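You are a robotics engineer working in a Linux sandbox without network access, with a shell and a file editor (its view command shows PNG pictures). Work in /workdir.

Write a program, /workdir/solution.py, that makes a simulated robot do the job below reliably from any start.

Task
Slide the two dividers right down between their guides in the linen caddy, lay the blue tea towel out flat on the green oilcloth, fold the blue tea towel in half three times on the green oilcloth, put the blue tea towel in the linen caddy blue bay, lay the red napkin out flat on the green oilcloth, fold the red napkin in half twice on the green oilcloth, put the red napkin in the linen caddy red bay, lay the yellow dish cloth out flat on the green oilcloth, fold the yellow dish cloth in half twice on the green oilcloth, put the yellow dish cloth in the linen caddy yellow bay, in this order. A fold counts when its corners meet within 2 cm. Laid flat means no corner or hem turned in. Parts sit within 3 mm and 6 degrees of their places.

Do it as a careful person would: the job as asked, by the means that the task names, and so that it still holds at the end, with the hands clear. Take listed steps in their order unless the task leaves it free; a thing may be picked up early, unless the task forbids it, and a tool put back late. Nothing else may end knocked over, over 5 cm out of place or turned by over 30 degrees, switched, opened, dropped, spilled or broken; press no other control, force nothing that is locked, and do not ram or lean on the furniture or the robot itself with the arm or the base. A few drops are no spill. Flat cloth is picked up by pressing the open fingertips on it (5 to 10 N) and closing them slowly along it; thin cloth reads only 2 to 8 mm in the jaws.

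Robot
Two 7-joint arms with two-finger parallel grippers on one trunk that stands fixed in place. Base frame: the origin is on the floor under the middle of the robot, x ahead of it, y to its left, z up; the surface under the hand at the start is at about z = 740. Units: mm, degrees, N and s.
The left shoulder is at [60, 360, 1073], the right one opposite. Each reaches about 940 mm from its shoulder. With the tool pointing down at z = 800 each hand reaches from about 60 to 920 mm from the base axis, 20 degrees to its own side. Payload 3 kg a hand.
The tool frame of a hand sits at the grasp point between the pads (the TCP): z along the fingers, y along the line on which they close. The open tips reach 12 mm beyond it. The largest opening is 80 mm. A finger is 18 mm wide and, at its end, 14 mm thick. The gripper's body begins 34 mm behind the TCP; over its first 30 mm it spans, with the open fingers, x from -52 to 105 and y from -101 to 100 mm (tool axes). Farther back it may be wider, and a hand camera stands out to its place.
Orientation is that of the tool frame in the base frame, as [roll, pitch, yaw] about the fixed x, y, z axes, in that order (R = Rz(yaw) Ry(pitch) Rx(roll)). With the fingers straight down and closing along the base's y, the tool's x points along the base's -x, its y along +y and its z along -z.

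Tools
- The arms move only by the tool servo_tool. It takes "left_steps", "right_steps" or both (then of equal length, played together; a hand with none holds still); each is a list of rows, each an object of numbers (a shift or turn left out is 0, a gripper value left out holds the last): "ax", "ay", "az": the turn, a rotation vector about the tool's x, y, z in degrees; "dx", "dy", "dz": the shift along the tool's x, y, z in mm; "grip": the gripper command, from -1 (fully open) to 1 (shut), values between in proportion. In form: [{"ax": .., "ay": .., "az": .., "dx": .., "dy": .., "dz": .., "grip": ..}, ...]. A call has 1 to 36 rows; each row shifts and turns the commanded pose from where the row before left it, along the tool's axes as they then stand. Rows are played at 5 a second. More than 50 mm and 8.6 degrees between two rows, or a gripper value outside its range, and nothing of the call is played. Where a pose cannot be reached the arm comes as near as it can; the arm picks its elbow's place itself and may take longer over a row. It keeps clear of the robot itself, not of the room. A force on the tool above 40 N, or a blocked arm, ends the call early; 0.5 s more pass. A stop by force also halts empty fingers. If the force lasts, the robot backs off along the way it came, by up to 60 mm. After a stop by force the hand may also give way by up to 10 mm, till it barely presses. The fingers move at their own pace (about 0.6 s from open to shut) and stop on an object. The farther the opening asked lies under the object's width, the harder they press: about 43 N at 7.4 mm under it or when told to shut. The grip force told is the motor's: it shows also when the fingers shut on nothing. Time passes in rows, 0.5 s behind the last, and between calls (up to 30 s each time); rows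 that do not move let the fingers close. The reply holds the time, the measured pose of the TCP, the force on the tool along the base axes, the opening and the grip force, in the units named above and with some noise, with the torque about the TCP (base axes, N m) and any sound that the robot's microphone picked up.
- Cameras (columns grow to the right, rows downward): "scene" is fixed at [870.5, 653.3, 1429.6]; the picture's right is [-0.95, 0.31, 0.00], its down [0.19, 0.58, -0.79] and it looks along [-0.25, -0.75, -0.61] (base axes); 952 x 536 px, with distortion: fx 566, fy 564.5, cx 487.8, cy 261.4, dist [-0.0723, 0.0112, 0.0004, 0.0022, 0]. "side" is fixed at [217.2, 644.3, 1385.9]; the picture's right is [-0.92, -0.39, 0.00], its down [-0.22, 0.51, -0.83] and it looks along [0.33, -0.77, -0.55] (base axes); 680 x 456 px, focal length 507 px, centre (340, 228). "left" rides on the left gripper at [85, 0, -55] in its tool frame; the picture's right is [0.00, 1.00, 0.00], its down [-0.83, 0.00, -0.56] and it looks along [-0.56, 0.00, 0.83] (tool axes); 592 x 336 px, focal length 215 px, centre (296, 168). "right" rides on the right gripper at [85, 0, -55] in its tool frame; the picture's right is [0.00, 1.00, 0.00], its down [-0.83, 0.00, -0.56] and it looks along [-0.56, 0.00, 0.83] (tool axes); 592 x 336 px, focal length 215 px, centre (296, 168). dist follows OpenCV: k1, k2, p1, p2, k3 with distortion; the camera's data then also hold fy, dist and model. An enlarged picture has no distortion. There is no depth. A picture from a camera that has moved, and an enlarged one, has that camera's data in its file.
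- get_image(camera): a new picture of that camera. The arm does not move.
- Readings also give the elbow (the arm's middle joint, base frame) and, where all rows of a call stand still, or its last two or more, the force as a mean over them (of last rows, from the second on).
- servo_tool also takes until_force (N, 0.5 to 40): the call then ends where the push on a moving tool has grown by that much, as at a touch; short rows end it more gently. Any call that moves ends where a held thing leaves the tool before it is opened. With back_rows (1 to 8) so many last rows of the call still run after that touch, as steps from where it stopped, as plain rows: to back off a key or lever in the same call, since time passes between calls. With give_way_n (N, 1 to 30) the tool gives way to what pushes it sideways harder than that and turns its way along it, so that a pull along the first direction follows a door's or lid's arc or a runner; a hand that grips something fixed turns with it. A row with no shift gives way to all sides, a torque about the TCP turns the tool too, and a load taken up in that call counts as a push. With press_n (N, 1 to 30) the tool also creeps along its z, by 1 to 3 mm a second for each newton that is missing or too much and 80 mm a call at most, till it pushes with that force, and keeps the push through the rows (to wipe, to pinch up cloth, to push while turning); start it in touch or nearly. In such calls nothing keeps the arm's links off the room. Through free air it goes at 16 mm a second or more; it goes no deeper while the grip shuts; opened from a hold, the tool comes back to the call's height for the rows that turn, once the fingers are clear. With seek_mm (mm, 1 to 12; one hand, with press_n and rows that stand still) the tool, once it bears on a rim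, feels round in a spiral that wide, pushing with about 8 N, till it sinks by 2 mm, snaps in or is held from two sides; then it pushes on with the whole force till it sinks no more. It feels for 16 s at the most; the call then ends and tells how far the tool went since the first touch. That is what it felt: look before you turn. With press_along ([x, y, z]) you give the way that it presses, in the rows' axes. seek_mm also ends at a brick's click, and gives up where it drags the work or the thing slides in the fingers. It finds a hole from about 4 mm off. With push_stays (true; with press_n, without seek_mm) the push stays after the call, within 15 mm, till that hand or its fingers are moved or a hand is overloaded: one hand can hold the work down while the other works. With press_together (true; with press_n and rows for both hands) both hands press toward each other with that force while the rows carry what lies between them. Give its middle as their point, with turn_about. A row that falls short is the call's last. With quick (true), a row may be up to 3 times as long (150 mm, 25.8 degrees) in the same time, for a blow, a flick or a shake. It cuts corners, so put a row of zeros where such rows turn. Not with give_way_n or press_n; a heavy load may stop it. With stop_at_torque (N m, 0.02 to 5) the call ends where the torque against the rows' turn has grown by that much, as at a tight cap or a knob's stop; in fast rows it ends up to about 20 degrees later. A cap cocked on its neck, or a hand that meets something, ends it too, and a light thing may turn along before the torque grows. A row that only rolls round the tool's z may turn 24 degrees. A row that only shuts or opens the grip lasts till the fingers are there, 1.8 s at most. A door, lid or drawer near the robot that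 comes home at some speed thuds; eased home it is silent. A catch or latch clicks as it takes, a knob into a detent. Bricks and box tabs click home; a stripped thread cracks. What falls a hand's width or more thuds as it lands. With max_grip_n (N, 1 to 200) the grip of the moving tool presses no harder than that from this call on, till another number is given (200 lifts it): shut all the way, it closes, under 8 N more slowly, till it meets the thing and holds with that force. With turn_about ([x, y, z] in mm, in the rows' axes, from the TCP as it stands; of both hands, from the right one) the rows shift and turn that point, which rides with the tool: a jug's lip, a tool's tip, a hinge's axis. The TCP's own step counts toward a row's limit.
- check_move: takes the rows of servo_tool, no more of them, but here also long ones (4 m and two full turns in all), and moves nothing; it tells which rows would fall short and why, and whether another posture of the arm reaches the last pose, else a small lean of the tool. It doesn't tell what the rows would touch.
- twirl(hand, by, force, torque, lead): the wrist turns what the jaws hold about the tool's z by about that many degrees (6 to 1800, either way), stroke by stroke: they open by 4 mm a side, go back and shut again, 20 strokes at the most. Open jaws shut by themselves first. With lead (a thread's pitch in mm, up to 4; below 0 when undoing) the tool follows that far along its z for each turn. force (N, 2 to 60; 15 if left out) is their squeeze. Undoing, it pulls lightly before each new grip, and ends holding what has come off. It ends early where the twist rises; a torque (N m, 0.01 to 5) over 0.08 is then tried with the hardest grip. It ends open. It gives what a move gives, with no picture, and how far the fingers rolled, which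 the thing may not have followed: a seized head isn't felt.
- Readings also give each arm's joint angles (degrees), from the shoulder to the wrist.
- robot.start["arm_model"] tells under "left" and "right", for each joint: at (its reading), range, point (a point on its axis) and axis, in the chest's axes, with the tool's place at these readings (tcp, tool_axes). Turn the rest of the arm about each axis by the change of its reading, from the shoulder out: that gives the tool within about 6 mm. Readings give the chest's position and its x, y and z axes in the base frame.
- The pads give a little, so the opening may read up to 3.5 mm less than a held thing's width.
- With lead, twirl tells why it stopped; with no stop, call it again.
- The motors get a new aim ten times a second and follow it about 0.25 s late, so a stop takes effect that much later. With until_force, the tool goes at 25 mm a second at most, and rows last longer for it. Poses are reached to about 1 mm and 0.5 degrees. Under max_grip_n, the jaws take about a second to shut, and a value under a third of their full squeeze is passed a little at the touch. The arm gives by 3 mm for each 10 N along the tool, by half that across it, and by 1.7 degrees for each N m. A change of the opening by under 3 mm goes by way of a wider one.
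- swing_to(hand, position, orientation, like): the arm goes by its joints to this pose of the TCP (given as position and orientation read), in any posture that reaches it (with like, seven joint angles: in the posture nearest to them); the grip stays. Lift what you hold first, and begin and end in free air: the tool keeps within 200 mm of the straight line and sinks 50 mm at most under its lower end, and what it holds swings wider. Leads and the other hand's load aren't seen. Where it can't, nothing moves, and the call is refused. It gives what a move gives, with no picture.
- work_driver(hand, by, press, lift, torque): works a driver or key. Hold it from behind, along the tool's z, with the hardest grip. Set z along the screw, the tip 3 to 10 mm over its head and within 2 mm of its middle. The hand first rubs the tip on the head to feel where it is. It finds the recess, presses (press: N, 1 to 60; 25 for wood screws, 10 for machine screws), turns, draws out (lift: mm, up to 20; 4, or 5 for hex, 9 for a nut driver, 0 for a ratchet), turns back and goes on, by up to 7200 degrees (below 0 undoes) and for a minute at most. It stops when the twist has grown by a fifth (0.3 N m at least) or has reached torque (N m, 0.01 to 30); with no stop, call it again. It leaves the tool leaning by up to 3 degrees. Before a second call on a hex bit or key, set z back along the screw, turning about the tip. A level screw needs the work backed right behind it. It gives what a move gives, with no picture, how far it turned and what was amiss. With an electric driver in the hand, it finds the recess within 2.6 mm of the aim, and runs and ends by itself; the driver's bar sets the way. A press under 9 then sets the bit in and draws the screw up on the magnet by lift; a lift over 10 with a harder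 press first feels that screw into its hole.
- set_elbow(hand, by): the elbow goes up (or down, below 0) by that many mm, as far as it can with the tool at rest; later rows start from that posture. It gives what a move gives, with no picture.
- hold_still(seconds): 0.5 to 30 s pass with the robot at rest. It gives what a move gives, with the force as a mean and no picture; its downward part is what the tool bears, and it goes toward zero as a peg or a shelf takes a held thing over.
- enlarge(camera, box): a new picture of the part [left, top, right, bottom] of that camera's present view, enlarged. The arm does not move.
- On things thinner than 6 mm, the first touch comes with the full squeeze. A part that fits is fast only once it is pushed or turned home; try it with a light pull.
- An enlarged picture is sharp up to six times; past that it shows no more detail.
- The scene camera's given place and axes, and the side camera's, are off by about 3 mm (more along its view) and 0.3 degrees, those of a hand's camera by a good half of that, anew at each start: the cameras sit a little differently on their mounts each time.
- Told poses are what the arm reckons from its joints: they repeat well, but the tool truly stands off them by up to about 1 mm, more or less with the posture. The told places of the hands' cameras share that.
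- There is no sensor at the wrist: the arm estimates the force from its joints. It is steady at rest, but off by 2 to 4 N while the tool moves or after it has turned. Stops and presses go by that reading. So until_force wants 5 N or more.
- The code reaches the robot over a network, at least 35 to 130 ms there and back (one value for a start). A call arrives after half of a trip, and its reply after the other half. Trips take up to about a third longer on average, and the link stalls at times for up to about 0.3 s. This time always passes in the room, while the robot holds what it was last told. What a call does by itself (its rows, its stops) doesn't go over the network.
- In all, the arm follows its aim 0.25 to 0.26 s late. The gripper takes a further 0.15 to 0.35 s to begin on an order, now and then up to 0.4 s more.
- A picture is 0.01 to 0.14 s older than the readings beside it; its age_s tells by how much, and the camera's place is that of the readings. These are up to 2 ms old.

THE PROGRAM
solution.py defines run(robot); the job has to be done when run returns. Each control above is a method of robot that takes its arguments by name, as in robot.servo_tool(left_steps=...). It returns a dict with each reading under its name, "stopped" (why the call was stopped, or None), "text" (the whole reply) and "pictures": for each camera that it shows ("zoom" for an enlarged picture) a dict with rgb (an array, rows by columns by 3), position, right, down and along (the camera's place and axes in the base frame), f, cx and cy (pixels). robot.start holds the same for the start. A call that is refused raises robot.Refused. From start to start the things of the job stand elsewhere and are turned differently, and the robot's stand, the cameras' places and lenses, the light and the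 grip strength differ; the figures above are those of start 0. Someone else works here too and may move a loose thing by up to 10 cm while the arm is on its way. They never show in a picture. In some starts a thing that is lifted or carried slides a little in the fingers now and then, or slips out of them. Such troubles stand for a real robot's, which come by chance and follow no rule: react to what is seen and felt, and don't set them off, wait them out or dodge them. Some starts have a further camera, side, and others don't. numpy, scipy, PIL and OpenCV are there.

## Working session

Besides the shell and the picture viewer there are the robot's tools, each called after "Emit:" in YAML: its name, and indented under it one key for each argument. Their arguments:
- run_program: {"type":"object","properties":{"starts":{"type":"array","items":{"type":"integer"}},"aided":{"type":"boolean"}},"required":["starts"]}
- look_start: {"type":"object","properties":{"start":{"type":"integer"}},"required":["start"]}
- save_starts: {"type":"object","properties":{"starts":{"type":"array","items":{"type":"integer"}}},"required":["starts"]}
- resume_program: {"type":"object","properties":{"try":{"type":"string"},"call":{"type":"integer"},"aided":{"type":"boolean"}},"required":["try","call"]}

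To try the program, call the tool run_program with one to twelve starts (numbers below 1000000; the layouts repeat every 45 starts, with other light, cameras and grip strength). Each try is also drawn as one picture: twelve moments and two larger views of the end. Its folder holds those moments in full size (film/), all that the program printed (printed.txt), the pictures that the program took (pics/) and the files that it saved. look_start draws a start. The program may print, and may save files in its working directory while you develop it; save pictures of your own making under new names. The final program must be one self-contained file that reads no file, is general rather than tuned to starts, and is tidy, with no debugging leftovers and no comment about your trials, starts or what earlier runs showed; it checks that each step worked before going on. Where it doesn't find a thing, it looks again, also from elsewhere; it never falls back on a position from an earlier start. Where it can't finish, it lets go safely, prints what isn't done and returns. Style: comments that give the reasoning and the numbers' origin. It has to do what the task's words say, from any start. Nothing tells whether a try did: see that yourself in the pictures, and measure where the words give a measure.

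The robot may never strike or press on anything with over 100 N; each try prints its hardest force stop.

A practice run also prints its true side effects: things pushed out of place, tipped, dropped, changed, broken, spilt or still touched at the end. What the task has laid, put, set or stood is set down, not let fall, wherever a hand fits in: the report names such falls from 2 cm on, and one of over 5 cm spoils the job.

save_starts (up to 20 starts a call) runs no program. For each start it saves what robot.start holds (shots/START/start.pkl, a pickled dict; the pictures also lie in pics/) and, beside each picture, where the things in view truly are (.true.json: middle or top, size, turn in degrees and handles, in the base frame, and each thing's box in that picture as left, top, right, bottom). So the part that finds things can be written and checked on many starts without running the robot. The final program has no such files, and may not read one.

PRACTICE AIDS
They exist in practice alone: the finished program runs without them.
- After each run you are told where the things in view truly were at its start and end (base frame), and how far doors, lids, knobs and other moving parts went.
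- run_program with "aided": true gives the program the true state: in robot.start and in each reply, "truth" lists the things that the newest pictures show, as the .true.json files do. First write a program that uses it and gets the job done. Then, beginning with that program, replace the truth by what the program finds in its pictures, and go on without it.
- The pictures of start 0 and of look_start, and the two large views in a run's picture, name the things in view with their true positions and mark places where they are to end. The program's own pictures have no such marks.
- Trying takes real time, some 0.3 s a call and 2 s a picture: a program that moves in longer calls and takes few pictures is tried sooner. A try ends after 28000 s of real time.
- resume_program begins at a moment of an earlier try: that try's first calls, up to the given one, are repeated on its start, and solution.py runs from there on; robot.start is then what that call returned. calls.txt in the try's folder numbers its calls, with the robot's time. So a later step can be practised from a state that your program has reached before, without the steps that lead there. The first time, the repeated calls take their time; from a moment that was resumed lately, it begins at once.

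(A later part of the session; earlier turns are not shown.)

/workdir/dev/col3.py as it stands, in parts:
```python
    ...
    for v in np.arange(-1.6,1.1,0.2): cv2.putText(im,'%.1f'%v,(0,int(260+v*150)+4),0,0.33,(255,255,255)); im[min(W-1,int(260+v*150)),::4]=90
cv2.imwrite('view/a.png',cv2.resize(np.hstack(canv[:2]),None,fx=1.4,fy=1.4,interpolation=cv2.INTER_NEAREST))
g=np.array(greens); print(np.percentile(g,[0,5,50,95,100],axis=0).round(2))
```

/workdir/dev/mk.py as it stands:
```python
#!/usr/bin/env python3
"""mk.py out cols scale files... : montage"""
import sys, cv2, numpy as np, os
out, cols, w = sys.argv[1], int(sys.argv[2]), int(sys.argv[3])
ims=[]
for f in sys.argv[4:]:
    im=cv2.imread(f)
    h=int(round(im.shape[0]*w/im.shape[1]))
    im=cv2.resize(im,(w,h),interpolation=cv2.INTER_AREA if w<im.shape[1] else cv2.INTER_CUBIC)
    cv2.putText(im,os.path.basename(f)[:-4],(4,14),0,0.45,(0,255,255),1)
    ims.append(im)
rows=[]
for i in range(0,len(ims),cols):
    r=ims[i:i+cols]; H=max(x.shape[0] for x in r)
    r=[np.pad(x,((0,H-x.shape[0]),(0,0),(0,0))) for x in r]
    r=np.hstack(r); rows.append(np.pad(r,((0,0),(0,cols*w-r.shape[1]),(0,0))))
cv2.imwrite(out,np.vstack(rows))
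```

Emit:
run_program:
  starts: [0,1,2,3,4,5,6,7,8,9]
  aided: true

```text
start 0: the program ran to its end; ended at 161 s after 99 calls; force stops 0; side effects: none; picture: runs/009_start0/film.png
truly, at the start (base frame, mm): divider middle [848.0, -209.0, 769.0], turned 127.0 degrees; divider middle [888.0, -179.0, 769.0], turned 127.0 degrees; blue tea towel middle [556.0, -70.0, 759.0], its own corners [[541.0, -188.0, 742.0], [501.0, -84.0, 741.0], [529.0, 46.0, 741.0], [687.0, -107.0, 746.0]], 26% lying open; green oilcloth top [571.0, -90.0, 740.0], turned 90.0 degrees; linen caddy blue bay top [476.0, -445.0, 746.0], turned 90.0 degrees; red napkin middle [502.0, 259.0, 763.0], its own corners [[526.0, 204.0, 741.0], [572.0, 306.0, 763.0], [511.0, 393.0, 741.0], [426.0, 203.0, 741.0]], 31% lying open; linen caddy red bay top [814.0, -445.0, 746.0], turned 90.0 degrees; yellow dish cloth middle [747.0, 242.0, 756.0], its own corners [[845.0, 229.0, 749.0], [793.0, 272.0, 741.0], [667.0, 242.0, 741.0], [727.0, 134.0, 741.0]], 26% lying open; linen caddy yellow bay top [636.0, -445.0, 746.0], turned 90.0 degrees; linen caddy middle [654.0, -445.0, 762.0], turned -90.0 degrees
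truly, at the end (base frame, mm): divider middle [848.0, -209.0, 769.0], turned 127.0 degrees; divider middle [888.0, -179.0, 769.0], turned 127.0 degrees; blue tea towel middle [694.0, -50.0, 745.0], its own corners [[737.0, -275.0, 744.0], [562.0, 20.0, 741.0], [751.0, 184.0, 753.0], [571.0, -136.0, 741.0]], 54% lying open; green oilcloth top [571.0, -90.0, 740.0], turned 90.0 degrees; linen caddy blue bay top [476.0, -445.0, 746.0], turned 90.0 degrees; red napkin middle [502.0, 259.0, 763.0], its own corners [[526.0, 204.0, 741.0], [572.0, 306.0, 763.0], [511.0, 393.0, 741.0], [426.0, 203.0, 741.0]], 31% lying open; linen caddy red bay top [814.0, -445.0, 746.0], turned 90.0 degrees; yellow dish cloth middle [759.0, 245.0, 755.0], its own corners [[855.0, 249.0, 749.0], [797.0, 280.0, 741.0], [674.0, 214.0, 741.0], [757.0, 136.0, 742.0]], 26% lying open; linen caddy yellow bay top [636.0, -445.0, 746.0], turned 90.0 degrees; linen caddy middle [654.0, -445.0, 762.0], turned -90.0 degrees; divider stand middle [868.0, -194.0, 750.0], turned 127.0 degrees

start 1: the program ran to its end; ended at 225 s after 138 calls; force stops 0; side effects: none; picture: runs/009_start1/film.png
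truly, at the start (base frame, mm): divider middle [740.0, -96.0, 769.0], turned 77.0 degrees; divider middle [789.0, -107.0, 769.0], turned 77.0 degrees; blue tea towel middle [516.0, -36.0, 760.0], its own corners [[488.0, -154.0, 744.0], [455.0, -51.0, 741.0], [514.0, 72.0, 741.0], [659.0, -30.0, 743.0]], 26% lying open; green oilcloth top [521.0, -40.0, 740.0], turned 90.0 degrees; linen caddy blue bay top [426.0, -395.0, 746.0], turned 90.0 degrees; red napkin middle [456.0, 312.0, 760.0], its own corners [[453.0, 243.0, 741.0], [533.0, 317.0, 744.0], [490.0, 445.0, 748.0], [357.0, 273.0, 741.0]], 29% lying open; linen caddy red bay top [764.0, -395.0, 746.0], turned 90.0 degrees; yellow dish cloth middle [699.0, 274.0, 757.0], its own corners [[795.0, 269.0, 749.0], [732.0, 305.0, 741.0], [692.0, 256.0, 784.0], [683.0, 178.0, 741.0]], 24% lying open; linen caddy yellow bay top [586.0, -395.0, 746.0], turned 90.0 degrees; linen caddy middle [604.0, -395.0, 762.0], turned -90.0 degrees; green baguette pizza middle [516.0, 511.0, 761.0], turned 88.0 degrees; divider stand middle [765.0, -102.0, 750.0], turned 77.0 degrees; serving board middle [516.0, 545.0, 746.0], turned 90.0 degrees; red baguette pizza middle [516.0, 579.0, 761.0], turned 93.0 degrees
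truly, at the end (base frame, mm): divider middle [750.0, -86.0, 769.0], turned 81.0 degrees; divider middle [795.0, -101.0, 769.0], turned 81.0 degrees; blue tea towel middle [661.0, -392.0, 784.0], its own corners [[645.0, -418.0, 747.0], [619.0, -349.0, 747.0], [674.0, -400.0, 747.0], [715.0, -423.0, 747.0]], 15% lying open; green oilcloth top [521.0, -40.0, 740.0], turned 90.0 degrees; linen caddy blue bay top [426.0, -395.0, 746.0], turned 90.0 degrees; red napkin middle [547.0, -7.0, 752.0], its own corners [[669.0, 120.0, 741.0], [537.0, -52.0, 761.0], [412.0, -123.0, 741.0], [478.0, 19.0, 744.0]], 39% lying open; linen caddy red bay top [764.0, -395.0, 746.0], turned 90.0 degrees; yellow dish cloth middle [699.0, 274.0, 756.0], its own corners [[794.0, 269.0, 749.0], [732.0, 305.0, 741.0], [692.0, 257.0, 783.0], [687.0, 178.0, 741.0]], 24% lying open; linen caddy yellow bay top [586.0, -395.0, 746.0], turned 90.0 degrees; linen caddy middle [604.0, -395.0, 762.0], turned -90.0 degrees; divider stand middle [771.0, -97.0, 750.0], turned 81.0 degrees
truly, parts that move: pizza box inner wall turns from 90 (shut) to 0 (open) degrees: -0 at the start, -0 to -0 on the way, -0 at the end

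start 2: the program ran to its end; ended at 111 s after 65 calls; force stops 0; side effects: none; picture: runs/009_start2/film.png
truly, at the start (base frame, mm): divider middle [811.0, -151.0, 769.0], turned 84.0 degrees; divider middle [861.0, -156.0, 769.0], turned 84.0 degrees; blue tea towel middle [615.0, -114.0, 760.0], its own corners [[560.0, -213.0, 744.0], [562.0, -102.0, 741.0], [629.0, -16.0, 744.0], [755.0, -165.0, 744.0]], 24% lying open; green oilcloth top [571.0, -90.0, 740.0], turned 90.0 degrees; linen caddy blue bay top [476.0, -445.0, 746.0], turned 90.0 degrees; red napkin middle [495.0, 218.0, 762.0], its own corners [[505.0, 165.0, 741.0], [589.0, 242.0, 764.0], [503.0, 341.0, 741.0], [396.0, 175.0, 741.0]], 30% lying open; linen caddy red bay top [814.0, -445.0, 746.0], turned 90.0 degrees; yellow dish cloth middle [748.0, 254.0, 756.0], its own corners [[835.0, 309.0, 748.0], [780.0, 308.0, 742.0], [731.0, 193.0, 744.0], [767.0, 137.0, 750.0]], 29% lying open; linen caddy yellow bay top [636.0, -445.0, 746.0], turned 90.0 degrees; linen caddy middle [654.0, -445.0, 762.0], turned -90.0 degrees; green baguette pizza middle [566.0, 461.0, 761.0], turned 88.0 degrees; serving board middle [566.0, 495.0, 746.0], turned 90.0 degrees; red baguette pizza middle [566.0, 529.0, 761.0], turned 93.0 degrees; divider stand middle [836.0, -154.0, 750.0], turned 84.0 degrees
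truly, at the end (base frame, mm): divider middle [811.0, -151.0, 769.0], turned 84.0 degrees; divider middle [861.0, -156.0, 769.0], turned 84.0 degrees; blue tea towel middle [693.0, -432.0, 773.0], its own corners [[665.0, -505.0, 747.0], [632.0, -417.0, 747.0], [706.0, -440.0, 747.0], [760.0, -506.0, 747.0]], 19% lying open; green oilcloth top [571.0, -90.0, 740.0], turned 90.0 degrees; linen caddy blue bay top [476.0, -445.0, 746.0], turned 90.0 degrees; red napkin middle [495.0, 218.0, 762.0], its own corners [[505.0, 165.0, 741.0], [589.0, 242.0, 764.0], [503.0, 341.0, 741.0], [396.0, 175.0, 741.0]], 30% lying open; linen caddy red bay top [814.0, -445.0, 746.0], turned 90.0 degrees; yellow dish cloth middle [583.0, -90.0, 742.0], its own corners [[456.0, -213.0, 743.0], [696.0, -216.0, 756.0], [696.0, 35.0, 758.0], [458.0, 33.0, 748.0]], 95% lying open; linen caddy yellow bay top [636.0, -445.0, 746.0], turned 90.0 degrees; linen caddy middle [654.0, -445.0, 762.0], turned -90.0 degrees; divider stand middle [836.0, -154.0, 750.0], turned 84.0 degrees

start 3: the program ran to its end; ended at 49 s after 32 calls; force stops 0; side effects: none; picture: runs/009_start3/film.png
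truly, at the start (base frame, mm): divider middle [853.0, -146.0, 769.0], turned 83.0 degrees; divider middle [902.0, -152.0, 769.0], turned 83.0 degrees; blue tea towel middle [644.0, -101.0, 758.0], its own corners [[604.0, -214.0, 742.0], [602.0, -99.0, 741.0], [692.0, -20.0, 741.0], [787.0, -167.0, 742.0]], 27% lying open; green oilcloth top [571.0, -90.0, 740.0], turned 90.0 degrees; linen caddy blue bay top [476.0, -445.0, 746.0], turned 90.0 degrees; red napkin middle [509.0, 199.0, 759.0], its own corners [[517.0, 115.0, 741.0], [598.0, 196.0, 768.0], [541.0, 328.0, 752.0], [432.0, 155.0, 741.0]], 28% lying open; linen caddy red bay top [814.0, -445.0, 746.0], turned 90.0 degrees; yellow dish cloth middle [739.0, 265.0, 754.0], its own corners [[854.0, 272.0, 753.0], [804.0, 287.0, 741.0], [624.0, 312.0, 741.0], [703.0, 159.0, 742.0]], 37% lying open; linen caddy yellow bay top [636.0, -445.0, 746.0], turned 90.0 degrees; linen caddy middle [654.0, -445.0, 762.0], turned -90.0 degrees; green baguette pizza middle [566.0, 461.0, 761.0], turned 88.0 degrees; serving board middle [566.0, 495.0, 746.0], turned 90.0 degrees; red baguette pizza middle [566.0, 529.0, 761.0], turned 93.0 degrees; divider stand middle [877.0, -149.0, 750.0], turned 83.0 degrees
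truly, at the end (base frame, mm): divider middle [852.0, -146.0, 769.0], turned 83.0 degrees; divider middle [902.0, -152.0, 769.0], turned 83.0 degrees; blue tea towel middle [581.0, -92.0, 742.0], its own corners [[718.0, -295.0, 756.0], [727.0, 113.0, 743.0], [436.0, 101.0, 741.0], [441.0, -302.0, 744.0]], 96% lying open; green oilcloth top [571.0, -90.0, 740.0], turned 90.0 degrees; linen caddy blue bay top [476.0, -445.0, 746.0], turned 90.0 degrees; red napkin middle [510.0, 199.0, 758.0], its own corners [[534.0, 105.0, 741.0], [598.0, 196.0, 768.0], [541.0, 328.0, 753.0], [432.0, 155.0, 741.0]], 28% lying open; linen caddy red bay top [814.0, -445.0, 746.0], turned 90.0 degrees; yellow dish cloth middle [739.0, 265.0, 754.0], its own corners [[854.0, 272.0, 753.0], [804.0, 287.0, 741.0], [624.0, 312.0, 741.0], [703.0, 159.0, 742.0]], 37% lying open; linen caddy yellow bay top [636.0, -445.0, 746.0], turned 90.0 degrees; linen caddy middle [654.0, -445.0, 762.0], turned -90.0 degrees

start 4: the program ran to its end; ended at 190 s after 110 calls; force stops 2, the hardest at 46 N; side effects: none; picture: runs/009_start4/film.png
truly, at the start (base frame, mm): divider middle [743.0, -165.0, 769.0], turned 114.0 degrees; divider middle [789.0, -145.0, 769.0], turned 114.0 degrees; blue tea towel middle [569.0, -84.0, 761.0], its own corners [[561.0, -205.0, 741.0], [514.0, -83.0, 741.0], [604.0, 4.0, 741.0], [689.0, -117.0, 742.0]], 23% lying open; green oilcloth top [521.0, -140.0, 740.0], turned 90.0 degrees; linen caddy blue bay top [426.0, -495.0, 746.0], turned 90.0 degrees; red napkin middle [435.0, 176.0, 759.0], its own corners [[459.0, 105.0, 741.0], [505.0, 221.0, 761.0], [427.0, 322.0, 741.0], [324.0, 135.0, 741.0]], 35% lying open; linen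 caddy red bay top [764.0, -495.0, 746.0], turned 90.0 degrees; yellow dish cloth middle [651.0, 212.0, 754.0], its own corners [[757.0, 233.0, 749.0], [696.0, 262.0, 741.0], [529.0, 198.0, 741.0], [681.0, 102.0, 742.0]], 37% lying open; linen caddy yellow bay top [586.0, -495.0, 746.0], turned 90.0 degrees; linen caddy middle [604.0, -495.0, 762.0], turned -90.0 degrees; green baguette pizza middle [516.0, 411.0, 761.0], turned 88.0 degrees; serving board middle [516.0, 445.0, 746.0], turned 90.0 degrees; divider stand middle [766.0, -155.0, 750.0], turned 114.0 degrees; red baguette pizza middle [516.0, 479.0, 761.0], turned 93.0 degrees
truly, at the end (base frame, mm): divider middle [768.0, -195.0, 769.0], turned 115.0 degrees; divider middle [810.0, -166.0, 769.0], turned 115.0 degrees; blue tea towel middle [643.0, -500.0, 779.0], its own corners [[662.0, -517.0, 747.0], [661.0, -471.0, 747.0], [666.0, -490.0, 747.0], [677.0, -573.0, 747.0]], 15% lying open; green oilcloth top [521.0, -140.0, 740.0], turned 90.0 degrees; linen caddy blue bay top [426.0, -495.0, 746.0], turned 90.0 degrees; red napkin middle [655.0, 34.0, 749.0], its own corners [[736.0, 98.0, 741.0], [545.0, -35.0, 741.0], [545.0, -98.0, 741.0], [759.0, 31.0, 751.0]], 46% lying open; linen caddy red bay top [764.0, -495.0, 746.0], turned 90.0 degrees; yellow dish cloth middle [651.0, 212.0, 754.0], its own corners [[757.0, 232.0, 749.0], [696.0, 262.0, 741.0], [529.0, 198.0, 741.0], [682.0, 102.0, 741.0]], 37% lying open; linen caddy yellow bay top [586.0, -495.0, 746.0], turned 90.0 degrees; linen caddy middle [604.0, -495.0, 762.0], turned -90.0 degrees; divider stand middle [782.0, -172.0, 750.0], turned 115.0 degrees
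truly, parts that move: pizza box inner wall turns from 90 (shut) to 0 (open) degrees: -0 at the start, -0 to -0 on the way, -0 at the end; pizza box right front ear turns from 90 (shut) to 0 (open) degrees: -0 at the start, -0 to -0 on the way, -0 at the end

start 5: the program ran to its end; ended at 232 s after 134 calls; force stops 0; side effects: none; picture: runs/009_start5/film.png
truly, at the start (base frame, mm): divider middle [773.0, -162.0, 769.0], turned 78.0 degrees; divider middle [822.0, -173.0, 769.0], turned 78.0 degrees; blue tea towel middle [560.0, -103.0, 760.0], its own corners [[574.0, -227.0, 741.0], [502.0, -131.0, 741.0], [575.0, -15.0, 744.0], [609.0, -113.0, 772.0]], 25% lying open; green oilcloth top [521.0, -140.0, 740.0], turned 90.0 degrees; linen caddy blue bay top [426.0, -495.0, 746.0], turned 90.0 degrees; red napkin middle [439.0, 174.0, 757.0], its own corners [[445.0, 111.0, 741.0], [516.0, 203.0, 767.0], [466.0, 298.0, 741.0], [353.0, 126.0, 741.0]], 31% lying open; linen caddy red bay top [764.0, -495.0, 746.0], turned 90.0 degrees; yellow dish cloth middle [705.0, 176.0, 757.0], its own corners [[808.0, 183.0, 760.0], [748.0, 206.0, 743.0], [706.0, 157.0, 781.0], [686.0, 58.0, 753.0]], 26% lying open; linen caddy yellow bay top [586.0, -495.0, 746.0], turned 90.0 degrees; green baguette pizza middle [516.0, 411.0, 761.0], turned 88.0 degrees; linen caddy middle [604.0, -495.0, 762.0], turned -90.0 degrees; serving board middle [516.0, 445.0, 746.0], turned 90.0 degrees
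truly, at the end (base frame, mm): divider middle [773.0, -162.0, 769.0], turned 78.0 degrees; divider middle [822.0, -173.0, 769.0], turned 78.0 degrees; blue tea towel middle [675.0, -488.0, 778.0], its own corners [[693.0, -552.0, 747.0], [677.0, -531.0, 747.0], [670.0, -430.0, 752.0], [754.0, -464.0, 752.0]], 17% lying open; green oilcloth top [521.0, -140.0, 740.0], turned 90.0 degrees; linen caddy blue bay top [426.0, -495.0, 746.0], turned 90.0 degrees; red napkin middle [439.0, 174.0, 757.0], its own corners [[445.0, 111.0, 741.0], [516.0, 203.0, 767.0], [466.0, 298.0, 741.0], [353.0, 126.0, 741.0]], 31% lying open; linen caddy red bay top [764.0, -495.0, 746.0], turned 90.0 degrees; yellow dish cloth middle [583.0, -96.0, 748.0], its own corners [[665.0, 36.0, 764.0], [475.0, -72.0, 741.0], [513.0, -252.0, 741.0], [558.0, -69.0, 741.0]], 51% lying open; linen caddy yellow bay top [586.0, -495.0, 746.0], turned 90.0 degrees; linen caddy middle [604.0, -495.0, 762.0], turned -90.0 degrees

start 6: the program ran to its end; ended at 134 s after 86 calls; force stops 0; side effects: none; picture: runs/009_start6/film.png
truly, at the start (base frame, mm): divider middle [804.0, -191.0, 769.0], turned 105.0 degrees; divider middle [852.0, -178.0, 769.0], turned 105.0 degrees; blue tea towel middle [590.0, -37.0, 759.0], its own corners [[556.0, -156.0, 743.0], [533.0, -34.0, 741.0], [615.0, 72.0, 741.0], [681.0, -124.0, 746.0]], 26% lying open; green oilcloth top [571.0, -90.0, 740.0], turned 90.0 degrees; linen caddy blue bay top [476.0, -445.0, 746.0], turned 90.0 degrees; red napkin middle [499.0, 222.0, 758.0], its own corners [[507.0, 175.0, 741.0], [580.0, 249.0, 765.0], [510.0, 345.0, 741.0], [386.0, 184.0, 741.0]], 31% lying open; linen caddy red bay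 top [814.0, -445.0, 746.0], turned 90.0 degrees; yellow dish cloth middle [752.0, 285.0, 757.0], its own corners [[860.0, 319.0, 757.0], [782.0, 351.0, 741.0], [715.0, 229.0, 741.0], [768.0, 184.0, 743.0]], 28% lying open; linen caddy yellow bay top [636.0, -445.0, 746.0], turned 90.0 degrees; linen caddy middle [654.0, -445.0, 762.0], turned -90.0 degrees; green baguette pizza middle [566.0, 461.0, 761.0], turned 88.0 degrees; serving board middle [566.0, 495.0, 746.0], turned 90.0 degrees; divider stand middle [828.0, -185.0, 750.0], turned 105.0 degrees
truly, at the end (base frame, mm): divider middle [810.0, -205.0, 769.0], turned 106.0 degrees; divider middle [855.0, -177.0, 769.0], turned 106.0 degrees; blue tea towel middle [597.0, -88.0, 742.0], its own corners [[403.0, 70.0, 741.0], [723.0, 37.0, 752.0], [763.0, -242.0, 762.0], [390.0, -225.0, 747.0]], 91% lying open; green oilcloth top [571.0, -90.0, 740.0], turned 90.0 degrees; linen caddy blue bay top [476.0, -445.0, 746.0], turned 90.0 degrees; red napkin middle [499.0, 222.0, 758.0], its own corners [[507.0, 175.0, 741.0], [580.0, 249.0, 765.0], [510.0, 345.0, 741.0], [386.0, 184.0, 741.0]], 31% lying open; linen caddy red bay top [814.0, -445.0, 746.0], turned 90.0 degrees; yellow dish cloth middle [752.0, 285.0, 757.0], its own corners [[860.0, 319.0, 757.0], [782.0, 351.0, 741.0], [715.0, 229.0, 741.0], [768.0, 184.0, 743.0]], 28% lying open; linen caddy yellow bay top [636.0, -445.0, 746.0], turned 90.0 degrees; linen caddy middle [654.0, -445.0, 762.0], turned -90.0 degrees; divider stand middle [831.0, -184.0, 750.0], turned 106.0 degrees

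start 7: the program ran to its end; ended at 192 s after 113 calls; force stops 0; side effects: none; picture: runs/009_start7/film.png
truly, at the start (base frame, mm): divider middle [754.0, -278.0, 769.0], turned 95.0 degrees; divider middle [803.0, -273.0, 769.0], turned 95.0 degrees; blue tea towel middle [555.0, -158.0, 759.0], its own corners [[504.0, -269.0, 742.0], [502.0, -147.0, 741.0], [591.0, -59.0, 741.0], [684.0, -224.0, 743.0]], 27% lying open; green oilcloth top [521.0, -140.0, 740.0], turned 90.0 degrees; linen caddy blue bay top [426.0, -495.0, 746.0], turned 90.0 degrees; red napkin middle [439.0, 152.0, 757.0], its own corners [[453.0, 68.0, 741.0], [496.0, 188.0, 764.0], [456.0, 297.0, 753.0], [383.0, 146.0, 741.0]], 37% lying open; linen caddy red bay top [764.0, -495.0, 746.0], turned 90.0 degrees; yellow dish cloth middle [690.0, 189.0, 755.0], its own corners [[800.0, 207.0, 742.0], [734.0, 235.0, 741.0], [589.0, 221.0, 741.0], [705.0, 71.0, 742.0]], 38% lying open; linen caddy yellow bay top [586.0, -495.0, 746.0], turned 90.0 degrees; linen caddy middle [604.0, -495.0, 762.0], turned -90.0 degrees; divider stand middle [779.0, -275.0, 750.0], turned 95.0 degrees; green baguette pizza middle [516.0, 411.0, 761.0], turned 88.0 degrees
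truly, at the end (base frame, mm): divider middle [758.0, -278.0, 769.0], turned 95.0 degrees; divider middle [805.0, -273.0, 769.0], turned 95.0 degrees; blue tea towel middle [652.0, -497.0, 776.0], its own corners [[610.0, -573.0, 747.0], [582.0, -508.0, 747.0], [697.0, -467.0, 747.0], [703.0, -513.0, 747.0]], 18% lying open; green oilcloth top [521.0, -140.0, 740.0], turned 90.0 degrees; linen caddy blue bay top [426.0, -495.0, 746.0], turned 90.0 degrees; red napkin middle [656.0, -142.0, 746.0], its own corners [[539.0, -211.0, 745.0], [687.0, -5.0, 741.0], [539.0, -81.0, 741.0], [681.0, -313.0, 744.0]], 46% lying open; linen caddy red bay top [764.0, -495.0, 746.0], turned 90.0 degrees; yellow dish cloth middle [608.0, 78.0, 747.0], its own corners [[506.0, 17.0, 741.0], [469.0, 120.0, 745.0], [641.0, -32.0, 741.0], [721.0, 28.0, 743.0]], 47% lying open; linen caddy yellow bay top [586.0, -495.0, 746.0], turned 90.0 degrees; linen caddy middle [604.0, -495.0, 762.0], turned -90.0 degrees; divider stand middle [780.0, -275.0, 750.0], turned 95.0 degrees
truly, parts that move: pizza box inner wall turns from 90 (shut) to 0 (open) degrees: -0 at the start, -0 to -0 on the way, -0 at the end; pizza box wall top turns from 90 (shut) to 0 (open) degrees: -0 at the start, -0 to -0 on the way, -0 at the end; pizza box front wall turns from 90 (shut) to 0 (open) degrees: -0 at the start, -0 to -0 on the way, -0 at the end; pizza box right front ear turns from 90 (shut) to 0 (open) degrees: -0 at the start, -0 to -0 on the way, -0 at the end

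start 8: the program ran to its end; ended at 180 s after 109 calls; force stops 0; side effects: none; picture: runs/009_start8/film.png
truly, at the start (base frame, mm): divider middle [808.0, -97.0, 769.0], turned 61.0 degrees; divider middle [851.0, -122.0, 769.0], turned 61.0 degrees; blue tea towel middle [533.0, -28.0, 761.0], its own corners [[522.0, -151.0, 744.0], [485.0, -39.0, 741.0], [535.0, 70.0, 741.0], [578.0, -43.0, 769.0]], 26% lying open; linen caddy blue bay top [426.0, -395.0, 746.0], turned 90.0 degrees; red napkin middle [457.0, 321.0, 759.0], its own corners [[476.0, 256.0, 742.0], [537.0, 334.0, 744.0], [450.0, 465.0, 741.0], [359.0, 277.0, 741.0]], 35% lying open; linen caddy red bay top [764.0, -395.0, 746.0], turned 90.0 degrees; yellow dish cloth middle [736.0, 306.0, 754.0], its own corners [[843.0, 338.0, 741.0], [770.0, 353.0, 742.0], [678.0, 230.0, 741.0], [755.0, 205.0, 743.0]], 33% lying open; linen caddy yellow bay top [586.0, -395.0, 746.0], turned 90.0 degrees; linen caddy middle [604.0, -395.0, 762.0], turned -90.0 degrees; divider stand middle [829.0, -109.0, 750.0], turned 61.0 degrees; green baguette pizza middle [516.0, 511.0, 761.0], turned 88.0 degrees
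truly, at the end (base frame, mm): divider middle [808.0, -97.0, 769.0], turned 61.0 degrees; divider middle [851.0, -122.0, 769.0], turned 61.0 degrees; blue tea towel middle [654.0, -410.0, 773.0], its own corners [[651.0, -442.0, 747.0], [630.0, -412.0, 747.0], [692.0, -352.0, 747.0], [736.0, -409.0, 747.0]], 17% lying open; green oilcloth top [521.0, -40.0, 740.0], turned 90.0 degrees; linen caddy blue bay top [426.0, -395.0, 746.0], turned 90.0 degrees; red napkin middle [457.0, 321.0, 759.0], its own corners [[476.0, 256.0, 742.0], [537.0, 334.0, 744.0], [450.0, 465.0, 741.0], [359.0, 277.0, 741.0]], 35% lying open; linen caddy red bay top [764.0, -395.0, 746.0], turned 90.0 degrees; yellow dish cloth middle [404.0, -49.0, 760.0], its own corners [[278.0, -52.0, 727.0], [360.0, -97.0, 741.0], [481.0, -41.0, 741.0], [353.0, -19.0, 741.0]], 29% lying open; linen caddy yellow bay top [586.0, -395.0, 746.0], turned 90.0 degrees; green baguette pizza middle [516.0, 511.0, 761.0], turned 88.0 degrees; serving board middle [516.0, 545.0, 746.0], turned 90.0 degrees; red baguette pizza middle [516.0, 579.0, 761.0], turned 93.0 degrees

start 9: the program ran to its end; ended at 7 s after 13 calls; force stops 0; side effects: none; picture: runs/009_start9/film.png
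truly, at the start (base frame, mm): divider middle [699.0, -87.0, 769.0], turned 103.0 degrees; divider middle [748.0, -75.0, 769.0], turned 103.0 degrees; blue tea towel middle [489.0, -73.0, 759.0], its own corners [[477.0, -210.0, 745.0], [439.0, -93.0, 741.0], [520.0, 7.0, 741.0], [627.0, -60.0, 743.0]], 29% lying open; green oilcloth top [471.0, -90.0, 740.0], turned 90.0 degrees; linen caddy blue bay top [376.0, -445.0, 746.0], turned 90.0 degrees; red napkin middle [377.0, 263.0, 755.0], its own corners [[400.0, 201.0, 741.0], [472.0, 283.0, 765.0], [408.0, 399.0, 741.0], [295.0, 246.0, 741.0]], 36% lying open; linen caddy red bay top [714.0, -445.0, 746.0], turned 90.0 degrees; yellow dish cloth middle [665.0, 287.0, 755.0], its own corners [[764.0, 316.0, 745.0], [707.0, 323.0, 742.0], [661.0, 270.0, 775.0], [684.0, 182.0, 742.0]], 28% lying open; linen caddy yellow bay top [536.0, -445.0, 746.0], turned 90.0 degrees; linen caddy middle [554.0, -445.0, 762.0], turned -90.0 degrees; divider stand middle [724.0, -81.0, 750.0], turned 103.0 degrees; green baguette pizza middle [466.0, 461.0, 761.0], turned 88.0 degrees
truly, at the end (base frame, mm): divider middle [699.0, -87.0, 769.0], turned 103.0 degrees; divider middle [748.0, -75.0, 769.0], turned 103.0 degrees; blue tea towel middle [489.0, -73.0, 759.0], its own corners [[477.0, -210.0, 745.0], [439.0, -93.0, 741.0], [520.0, 7.0, 741.0], [627.0, -60.0, 743.0]], 29% lying open; green oilcloth top [471.0, -90.0, 740.0], turned 90.0 degrees; linen caddy blue bay top [376.0, -445.0, 746.0], turned 90.0 degrees; red napkin middle [377.0, 263.0, 755.0], its own corners [[400.0, 201.0, 741.0], [472.0, 283.0, 765.0], [408.0, 399.0, 741.0], [295.0, 246.0, 741.0]], 36% lying open; linen caddy red bay top [714.0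, -445.0, 746.0], turned 90.0 degrees; yellow dish cloth middle [665.0, 287.0, 755.0], its own corners [[764.0, 316.0, 745.0], [707.0, 323.0, 742.0], [661.0, 270.0, 775.0], [684.0, 182.0, 742.0]], 28% lying open; linen caddy yellow bay top [536.0, -445.0, 746.0], turned 90.0 degrees; divider stand middle [724.0, -81.0, 750.0], turned 103.0 degrees; linen caddy middle [554.0, -445.0, 762.0], turned -90.0 degrees; green baguette pizza middle [466.0, 461.0, 761.0], turned 88.0 degrees; serving board middle [466.0, 495.0, 746.0], turned 90.0 degrees; red baguette pizza middle [466.0, 529.0, 761.0], turned 93.0 degrees
```

```bash
cd /workdir; cat > dev/looks.py <<'EOF'
#!/usr/bin/env python3
"""looks.py run width tag starts... : one row per start"""
import sys,glob,cv2,numpy as np
run,w,tag=sys.argv[1],int(sys.argv[2]),sys.argv[3]; rows=[]; cols=int(2000//w)
for s in sys.argv[4:]:
    s,_,rng=s.partition(':'); fs=sorted(glob.glob(f'runs/{run}_start{s}/v*_{tag}.jpg'))
    if rng: a,b=map(int,rng.split('-')); fs=[f for f in fs if a<=int(f.split('/v')[-1][:3])<=b]
    ims=[]
    for f in fs:
        im=cv2.imread(f); im=cv2.resize(im,(w,int(im.shape[0]*w/im.shape[1])),interpolation=cv2.INTER_AREA); cv2.putText(im,s+':'+f.split('/v')[-1][:3].lstrip('0'),(2,12),0,0.4,(0,255,255)); ims.append(im)
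    for i in range(0,len(ims),cols):
        r=ims[i:i+cols]; H=max(x.shape[0] for x in r); rows.append(np.hstack([np.pad(x,((0,H-x.shape[0]),(0,0),(0,0))) for x in r]))
W=max(r.shape[1] for r in rows); cv2.imwrite('view/a.png',np.vstack([np.pad(r,((0,0),(0,W-r.shape[1]),(0,0))) for r in rows]))
EOF
python3 dev/looks.py 009 200 look 0 1 2 3 4 5 6 7 8; for s in 0 2 3 6 4; do echo == $s; grep -v 'look\|pinch' runs/009_start$s/log.txt | cut -c1-200 | sed 's/np.float64//g'; done; tail -qn2 runs/009_start{1,5,7,8}/log.txt | cut -c1-150
```

```text
== 0
[4 t=3 r=4] pair D 2.0 87
[11 t=20 r=43] taut 377 True [1.8, 2.2] [[0.6, -5.2, 1.0], [0.0, 3.0, -0.6]] own [[398,-34,936],[373,-258,1081],[335,-90,1122],[399,126,1138]] open 0.18 top 1212.0
[18 t=34 r=70] pair C 5.3 52
[23 t=42 r=76] MISS [0.0, 0.0]
[26 t=45 r=79] pair C 5.9 52
[31 t=53 r=84] MISS [0.0, 0.0]
[34 t=56 r=87] pair C 6.2 52
[39 t=64 r=92] MISS [0.0, 0.0]
[42 t=67 r=95] pair D 5.6 60
[49 t=79 r=117] taut 257 True [3.2, 1.8] [[-0.2, -11.8, 0.1], [-0.2, 11.2, 1.0]] own [[362,-214,1167],[362,-171,773],[412,96,821],[374,41,1149]] open 0.1 top 1174.0
[56 t=90 r=139] pair A 13.2 23
[61 t=98 r=150] MISS [1.8, 0.0]
[69 t=112 r=180] pair D 4.3 51
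[76 t=128 r=213] taut 470 True [2.0, 2.2] [[0.0, -4.3, 2.1], [-0.2, 5.0, 0.0]] own [[355,-283,1153],[361,5,999],[365,180,1161],[389,-131,954]] open 0.17 top 1174.0
[83 t=137 r=236] pair C 5.5 45
[88 t=146 r=244] MISS [0.0, 0.0]
[91 t=149 r=250] pair C 6.2 45
[96 t=158 r=258] MISS [0.0, 0.0]
== 2
[24 t=43 r=71] pair D 2.3 57
[29 t=52 r=83] MISS [2.9, 0.0]
[37 t=67 r=109] pair D 3.5 70
[44 t=80 r=129] taut 217 True [2.6, 2.3] [[0.3, -9.7, 1.1], [-0.4, 8.3, 0.8]] own [[409,-189,956],[418,-223,846],[427,16,810],[421,-8,999]] open 0.11 top 1015.0
[51 t=89 r=150] pair A 13.3 -6
[58 t=102 r=172] taut 234 True [2.3, 2.3] [[-0.8, -4.3, 1.0], [-1.3, 2.9, 0.2]] own [[386,-214,780],[389,-219,1003],[389,39,1002],[391,27,778]] open 0.06 top 1018.0
[65 t=110 r=189] FLAT 3 call 65
== 3
[4 t=3 r=3] pair D 2.9 -58
[11 t=19 r=31] taut 382 True [2.3, 2.7] [[-0.4, -4.7, -0.5], [0.0, 5.0, 0.4]] own [[338,-174,901],[349,137,1041],[395,64,1076],[362,-265,1175]] open 0.17 top 1176.0
[18 t=28 r=48] pair A 13.7 18
[25 t=40 r=68] taut 388 True [2.3, 2.3] [[-1.0, -4.0, 0.0], [0.7, 2.8, -0.3]] own [[367,-288,1046],[369,125,1064],[357,110,779],[390,-270,782]] open 0.04 top 1064.0
[32 t=48 r=85] FLAT 2 call 32
== 6
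[4 t=2 r=3] pair D 3.5 -27
[11 t=16 r=26] taut 289 True [1.7, 2.0] [[2.9, -2.3, -1.5], [0.7, -1.1, 0.1]] own [[345,-272,915],[343,91,879],[414,45,1127],[372,-215,1176]] open 0.15 top 1176.0
[18 t=24 r=41] pair A 13.3 -1
[23 t=32 r=51] MISS [2.2, 0.0]
[31 t=45 r=75] pair D 3.2 26
[36 t=53 r=86] MISS [1.7, 0.0]
[44 t=67 r=112] pair D 3.8 58
[51 t=82 r=142] taut 432 True [2.0, 2.2] [[-1.5, -7.5, -0.9], [-0.2, 7.0, 0.3]] own [[416,-135,964],[351,152,1173],[391,-45,1015],[355,-318,1122]] open 0.35 top 1184.0
[58 t=91 r=164] pair C 6.1 48
[65 t=104 r=187] taut 249 True [1.7, 1.7] [[0.1, -2.5, 1.8], [-1.3, 4.5, 0.2]] own [[379,47,781],[372,51,1188],[367,-215,1162],[373,-246,791]] open 0.08 top 1188.0
[72 t=113 r=205] pair A 12.4 0
[79 t=125 r=227] taut 276 True [1.7, 2.5] [[0.3, -4.3, -0.4], [-0.2, 5.6, -0.1]] own [[375,65,799],[360,39,1139],[364,-242,1179],[367,-229,794]] open 0.06 top 1192.0
[86 t=134 r=249] FLAT 6 call 86
== 4
[32 t=57 r=104] pair D 2.2 58
[37 t=65 r=121] MISS [2.2, 0.0]
[45 t=80 r=152] pair D 3.2 50
[50 t=89 r=165] MISS [2.6, 0.0]
[58 t=103 r=201] pair D 3.4 55
[63 t=112 r=217] MISS [1.8, 0.0]
[64 t=114 r=223] STOP servo_tool stopped in row 11 (right hand): the arm was blocked; the commanded pose is now the measured one
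[64 t=114 r=223] TROUBLE stopped in row 11 (right hand): the arm was blocked; the commanded pose is now the measured one
[68 t=118 r=229] pair D 3.1 71
[70 t=124 r=233] STOP servo_tool stopped in row 3 (left hand): the force on the tool passed its limit at 40 N (the readings are from after the stop); the commanded
[70 t=124 r=233] TROUBLE stopped in row 3 (left hand): the force on the tool passed its limit at 40 N (the readings are from after the stop); the commanded pose is now the measured one
[74 t=128 r=237] pair D 4.2 71
[79 t=137 r=252] MISS [2.0, 0.0]
[80 t=140 r=259] STOP servo_tool stopped in row 11 (right hand): the arm was blocked; the commanded pose is now the measured one
[80 t=140 r=259] TROUBLE stopped in row 11 (right hand): the arm was blocked; the commanded pose is now the measured one
[84 t=146 r=267] pair D 3.0 51
[89 t=156 r=284] MISS [2.2, 0.0]
[90 t=159 r=293] STOP servo_tool stopped in row 11 (right hand): the arm was blocked; the commanded pose is now the measured one
[90 t=159 r=293] TROUBLE stopped in row 11 (right hand): the arm was blocked; the commanded pose is now the measured one
[94 t=164 r=300] pair D 3.3 77
[96 t=169 r=303] STOP servo_tool stopped in row 3 (left hand): the force on the tool passed its limit at 46 N (the readings are from after the stop); the commanded
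[96 t=169 r=303] TROUBLE stopped in row 3 (left hand): the force on the tool passed its limit at 46 N (the readings are from after the stop); the commanded pose is now the measured one
[100 t=173 r=309] pair D 5.0 46
[105 t=182 r=325] MISS [2.4, 0.0]
[106 t=186 r=335] STOP servo_tool stopped in row 11 (right hand): the arm was blocked; the commanded pose is now the measured one
[106 t=186 r=335] TROUBLE stopped in row 11 (right hand): the arm was blocked; the commanded pose is now the measured one
[130 t=212 r=436] MISS [2.5, 0.0]
[138 t=225 r=463] look 16 share 0.34 own [[669,120,741],[537,-52,761],[412,-123,741],[478,19,744]] open 0.39 top 784.0
[126 t=217 r=384] MISS [2.6, 0.0]
[134 t=232 r=406] look 14 share 0.55 own [[665,36,764],[475,-72,741],[513,-252,741],[558,-69,741]] open 0.51 top 777.0
[106 t=183 r=300] taut 316 True [1.8, 2.4] [[-0.4, -4.4, -1.3], [-0.4, 4.8, -0.5]] own [[343,-199,899],[379,36,1027],[267,-62,946],[336,-296,1061]] op
[113 t=192 r=328] look 13 share 0.43 own [[539,-211,745],[687,-5,741],[539,-81,741],[681,-313,744]] open 0.46 top 768.0
<run_path>.Trouble: stopped in row 3 (right hand): the arm was blocked (forearm on something outside); the commanded pose is now the measured one
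```

View /workdir/view/a.png

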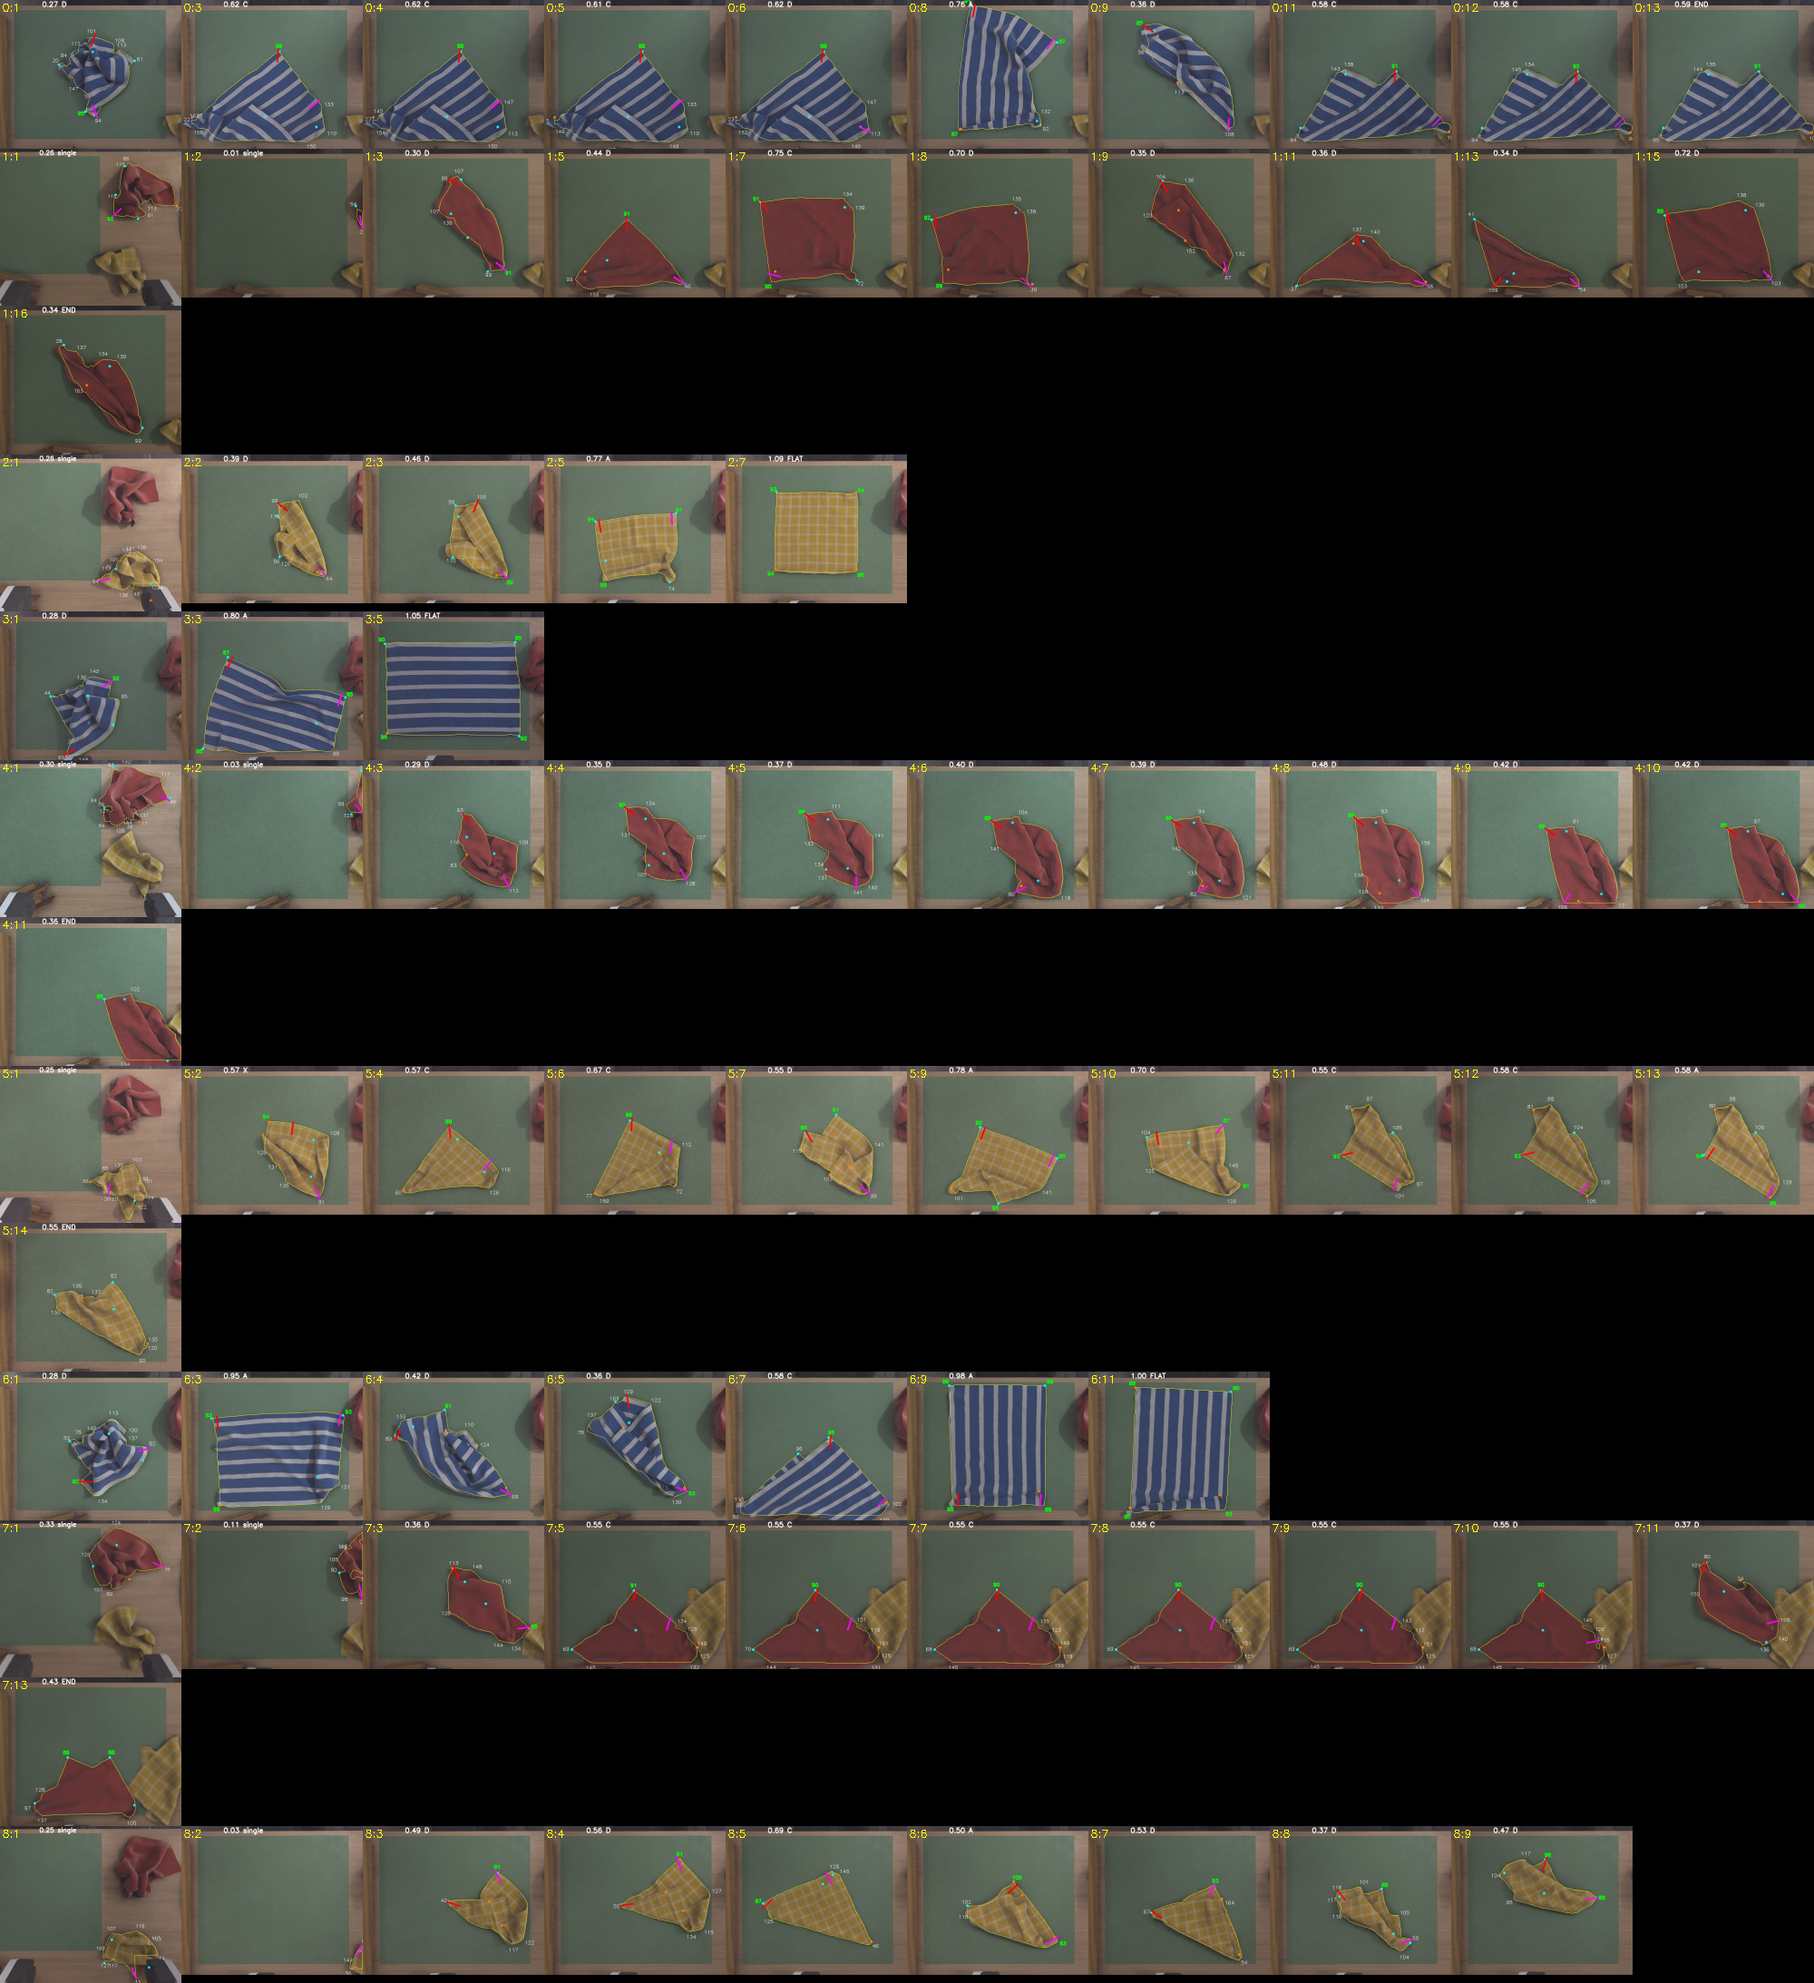

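```bash
cd /workdir; grep -h pinch runs/009_start{0,1,2,3,4,5,6,7,8}/log.txt | python3 -c "
import sys,re
for l in sys.stdin:
    n=re.findall(r'-?\d+\.?\d*',l.split('pinch')[1]); n=[float(x) for x in n]
    print(' | '.join(f'{n[i]:.0f} {n[i+1]:.0f} z{n[i+2]:.1f} F{n[i+3]:.1f} g{n[i+4]}' for i in range(0,len(n),5)))
" | paste - - | column -t -s$'\t'; python3 dev/mk.py view/a.png 3 592 runs/009_start9/v*.jpg
```

```text
bash: column: command not found
```

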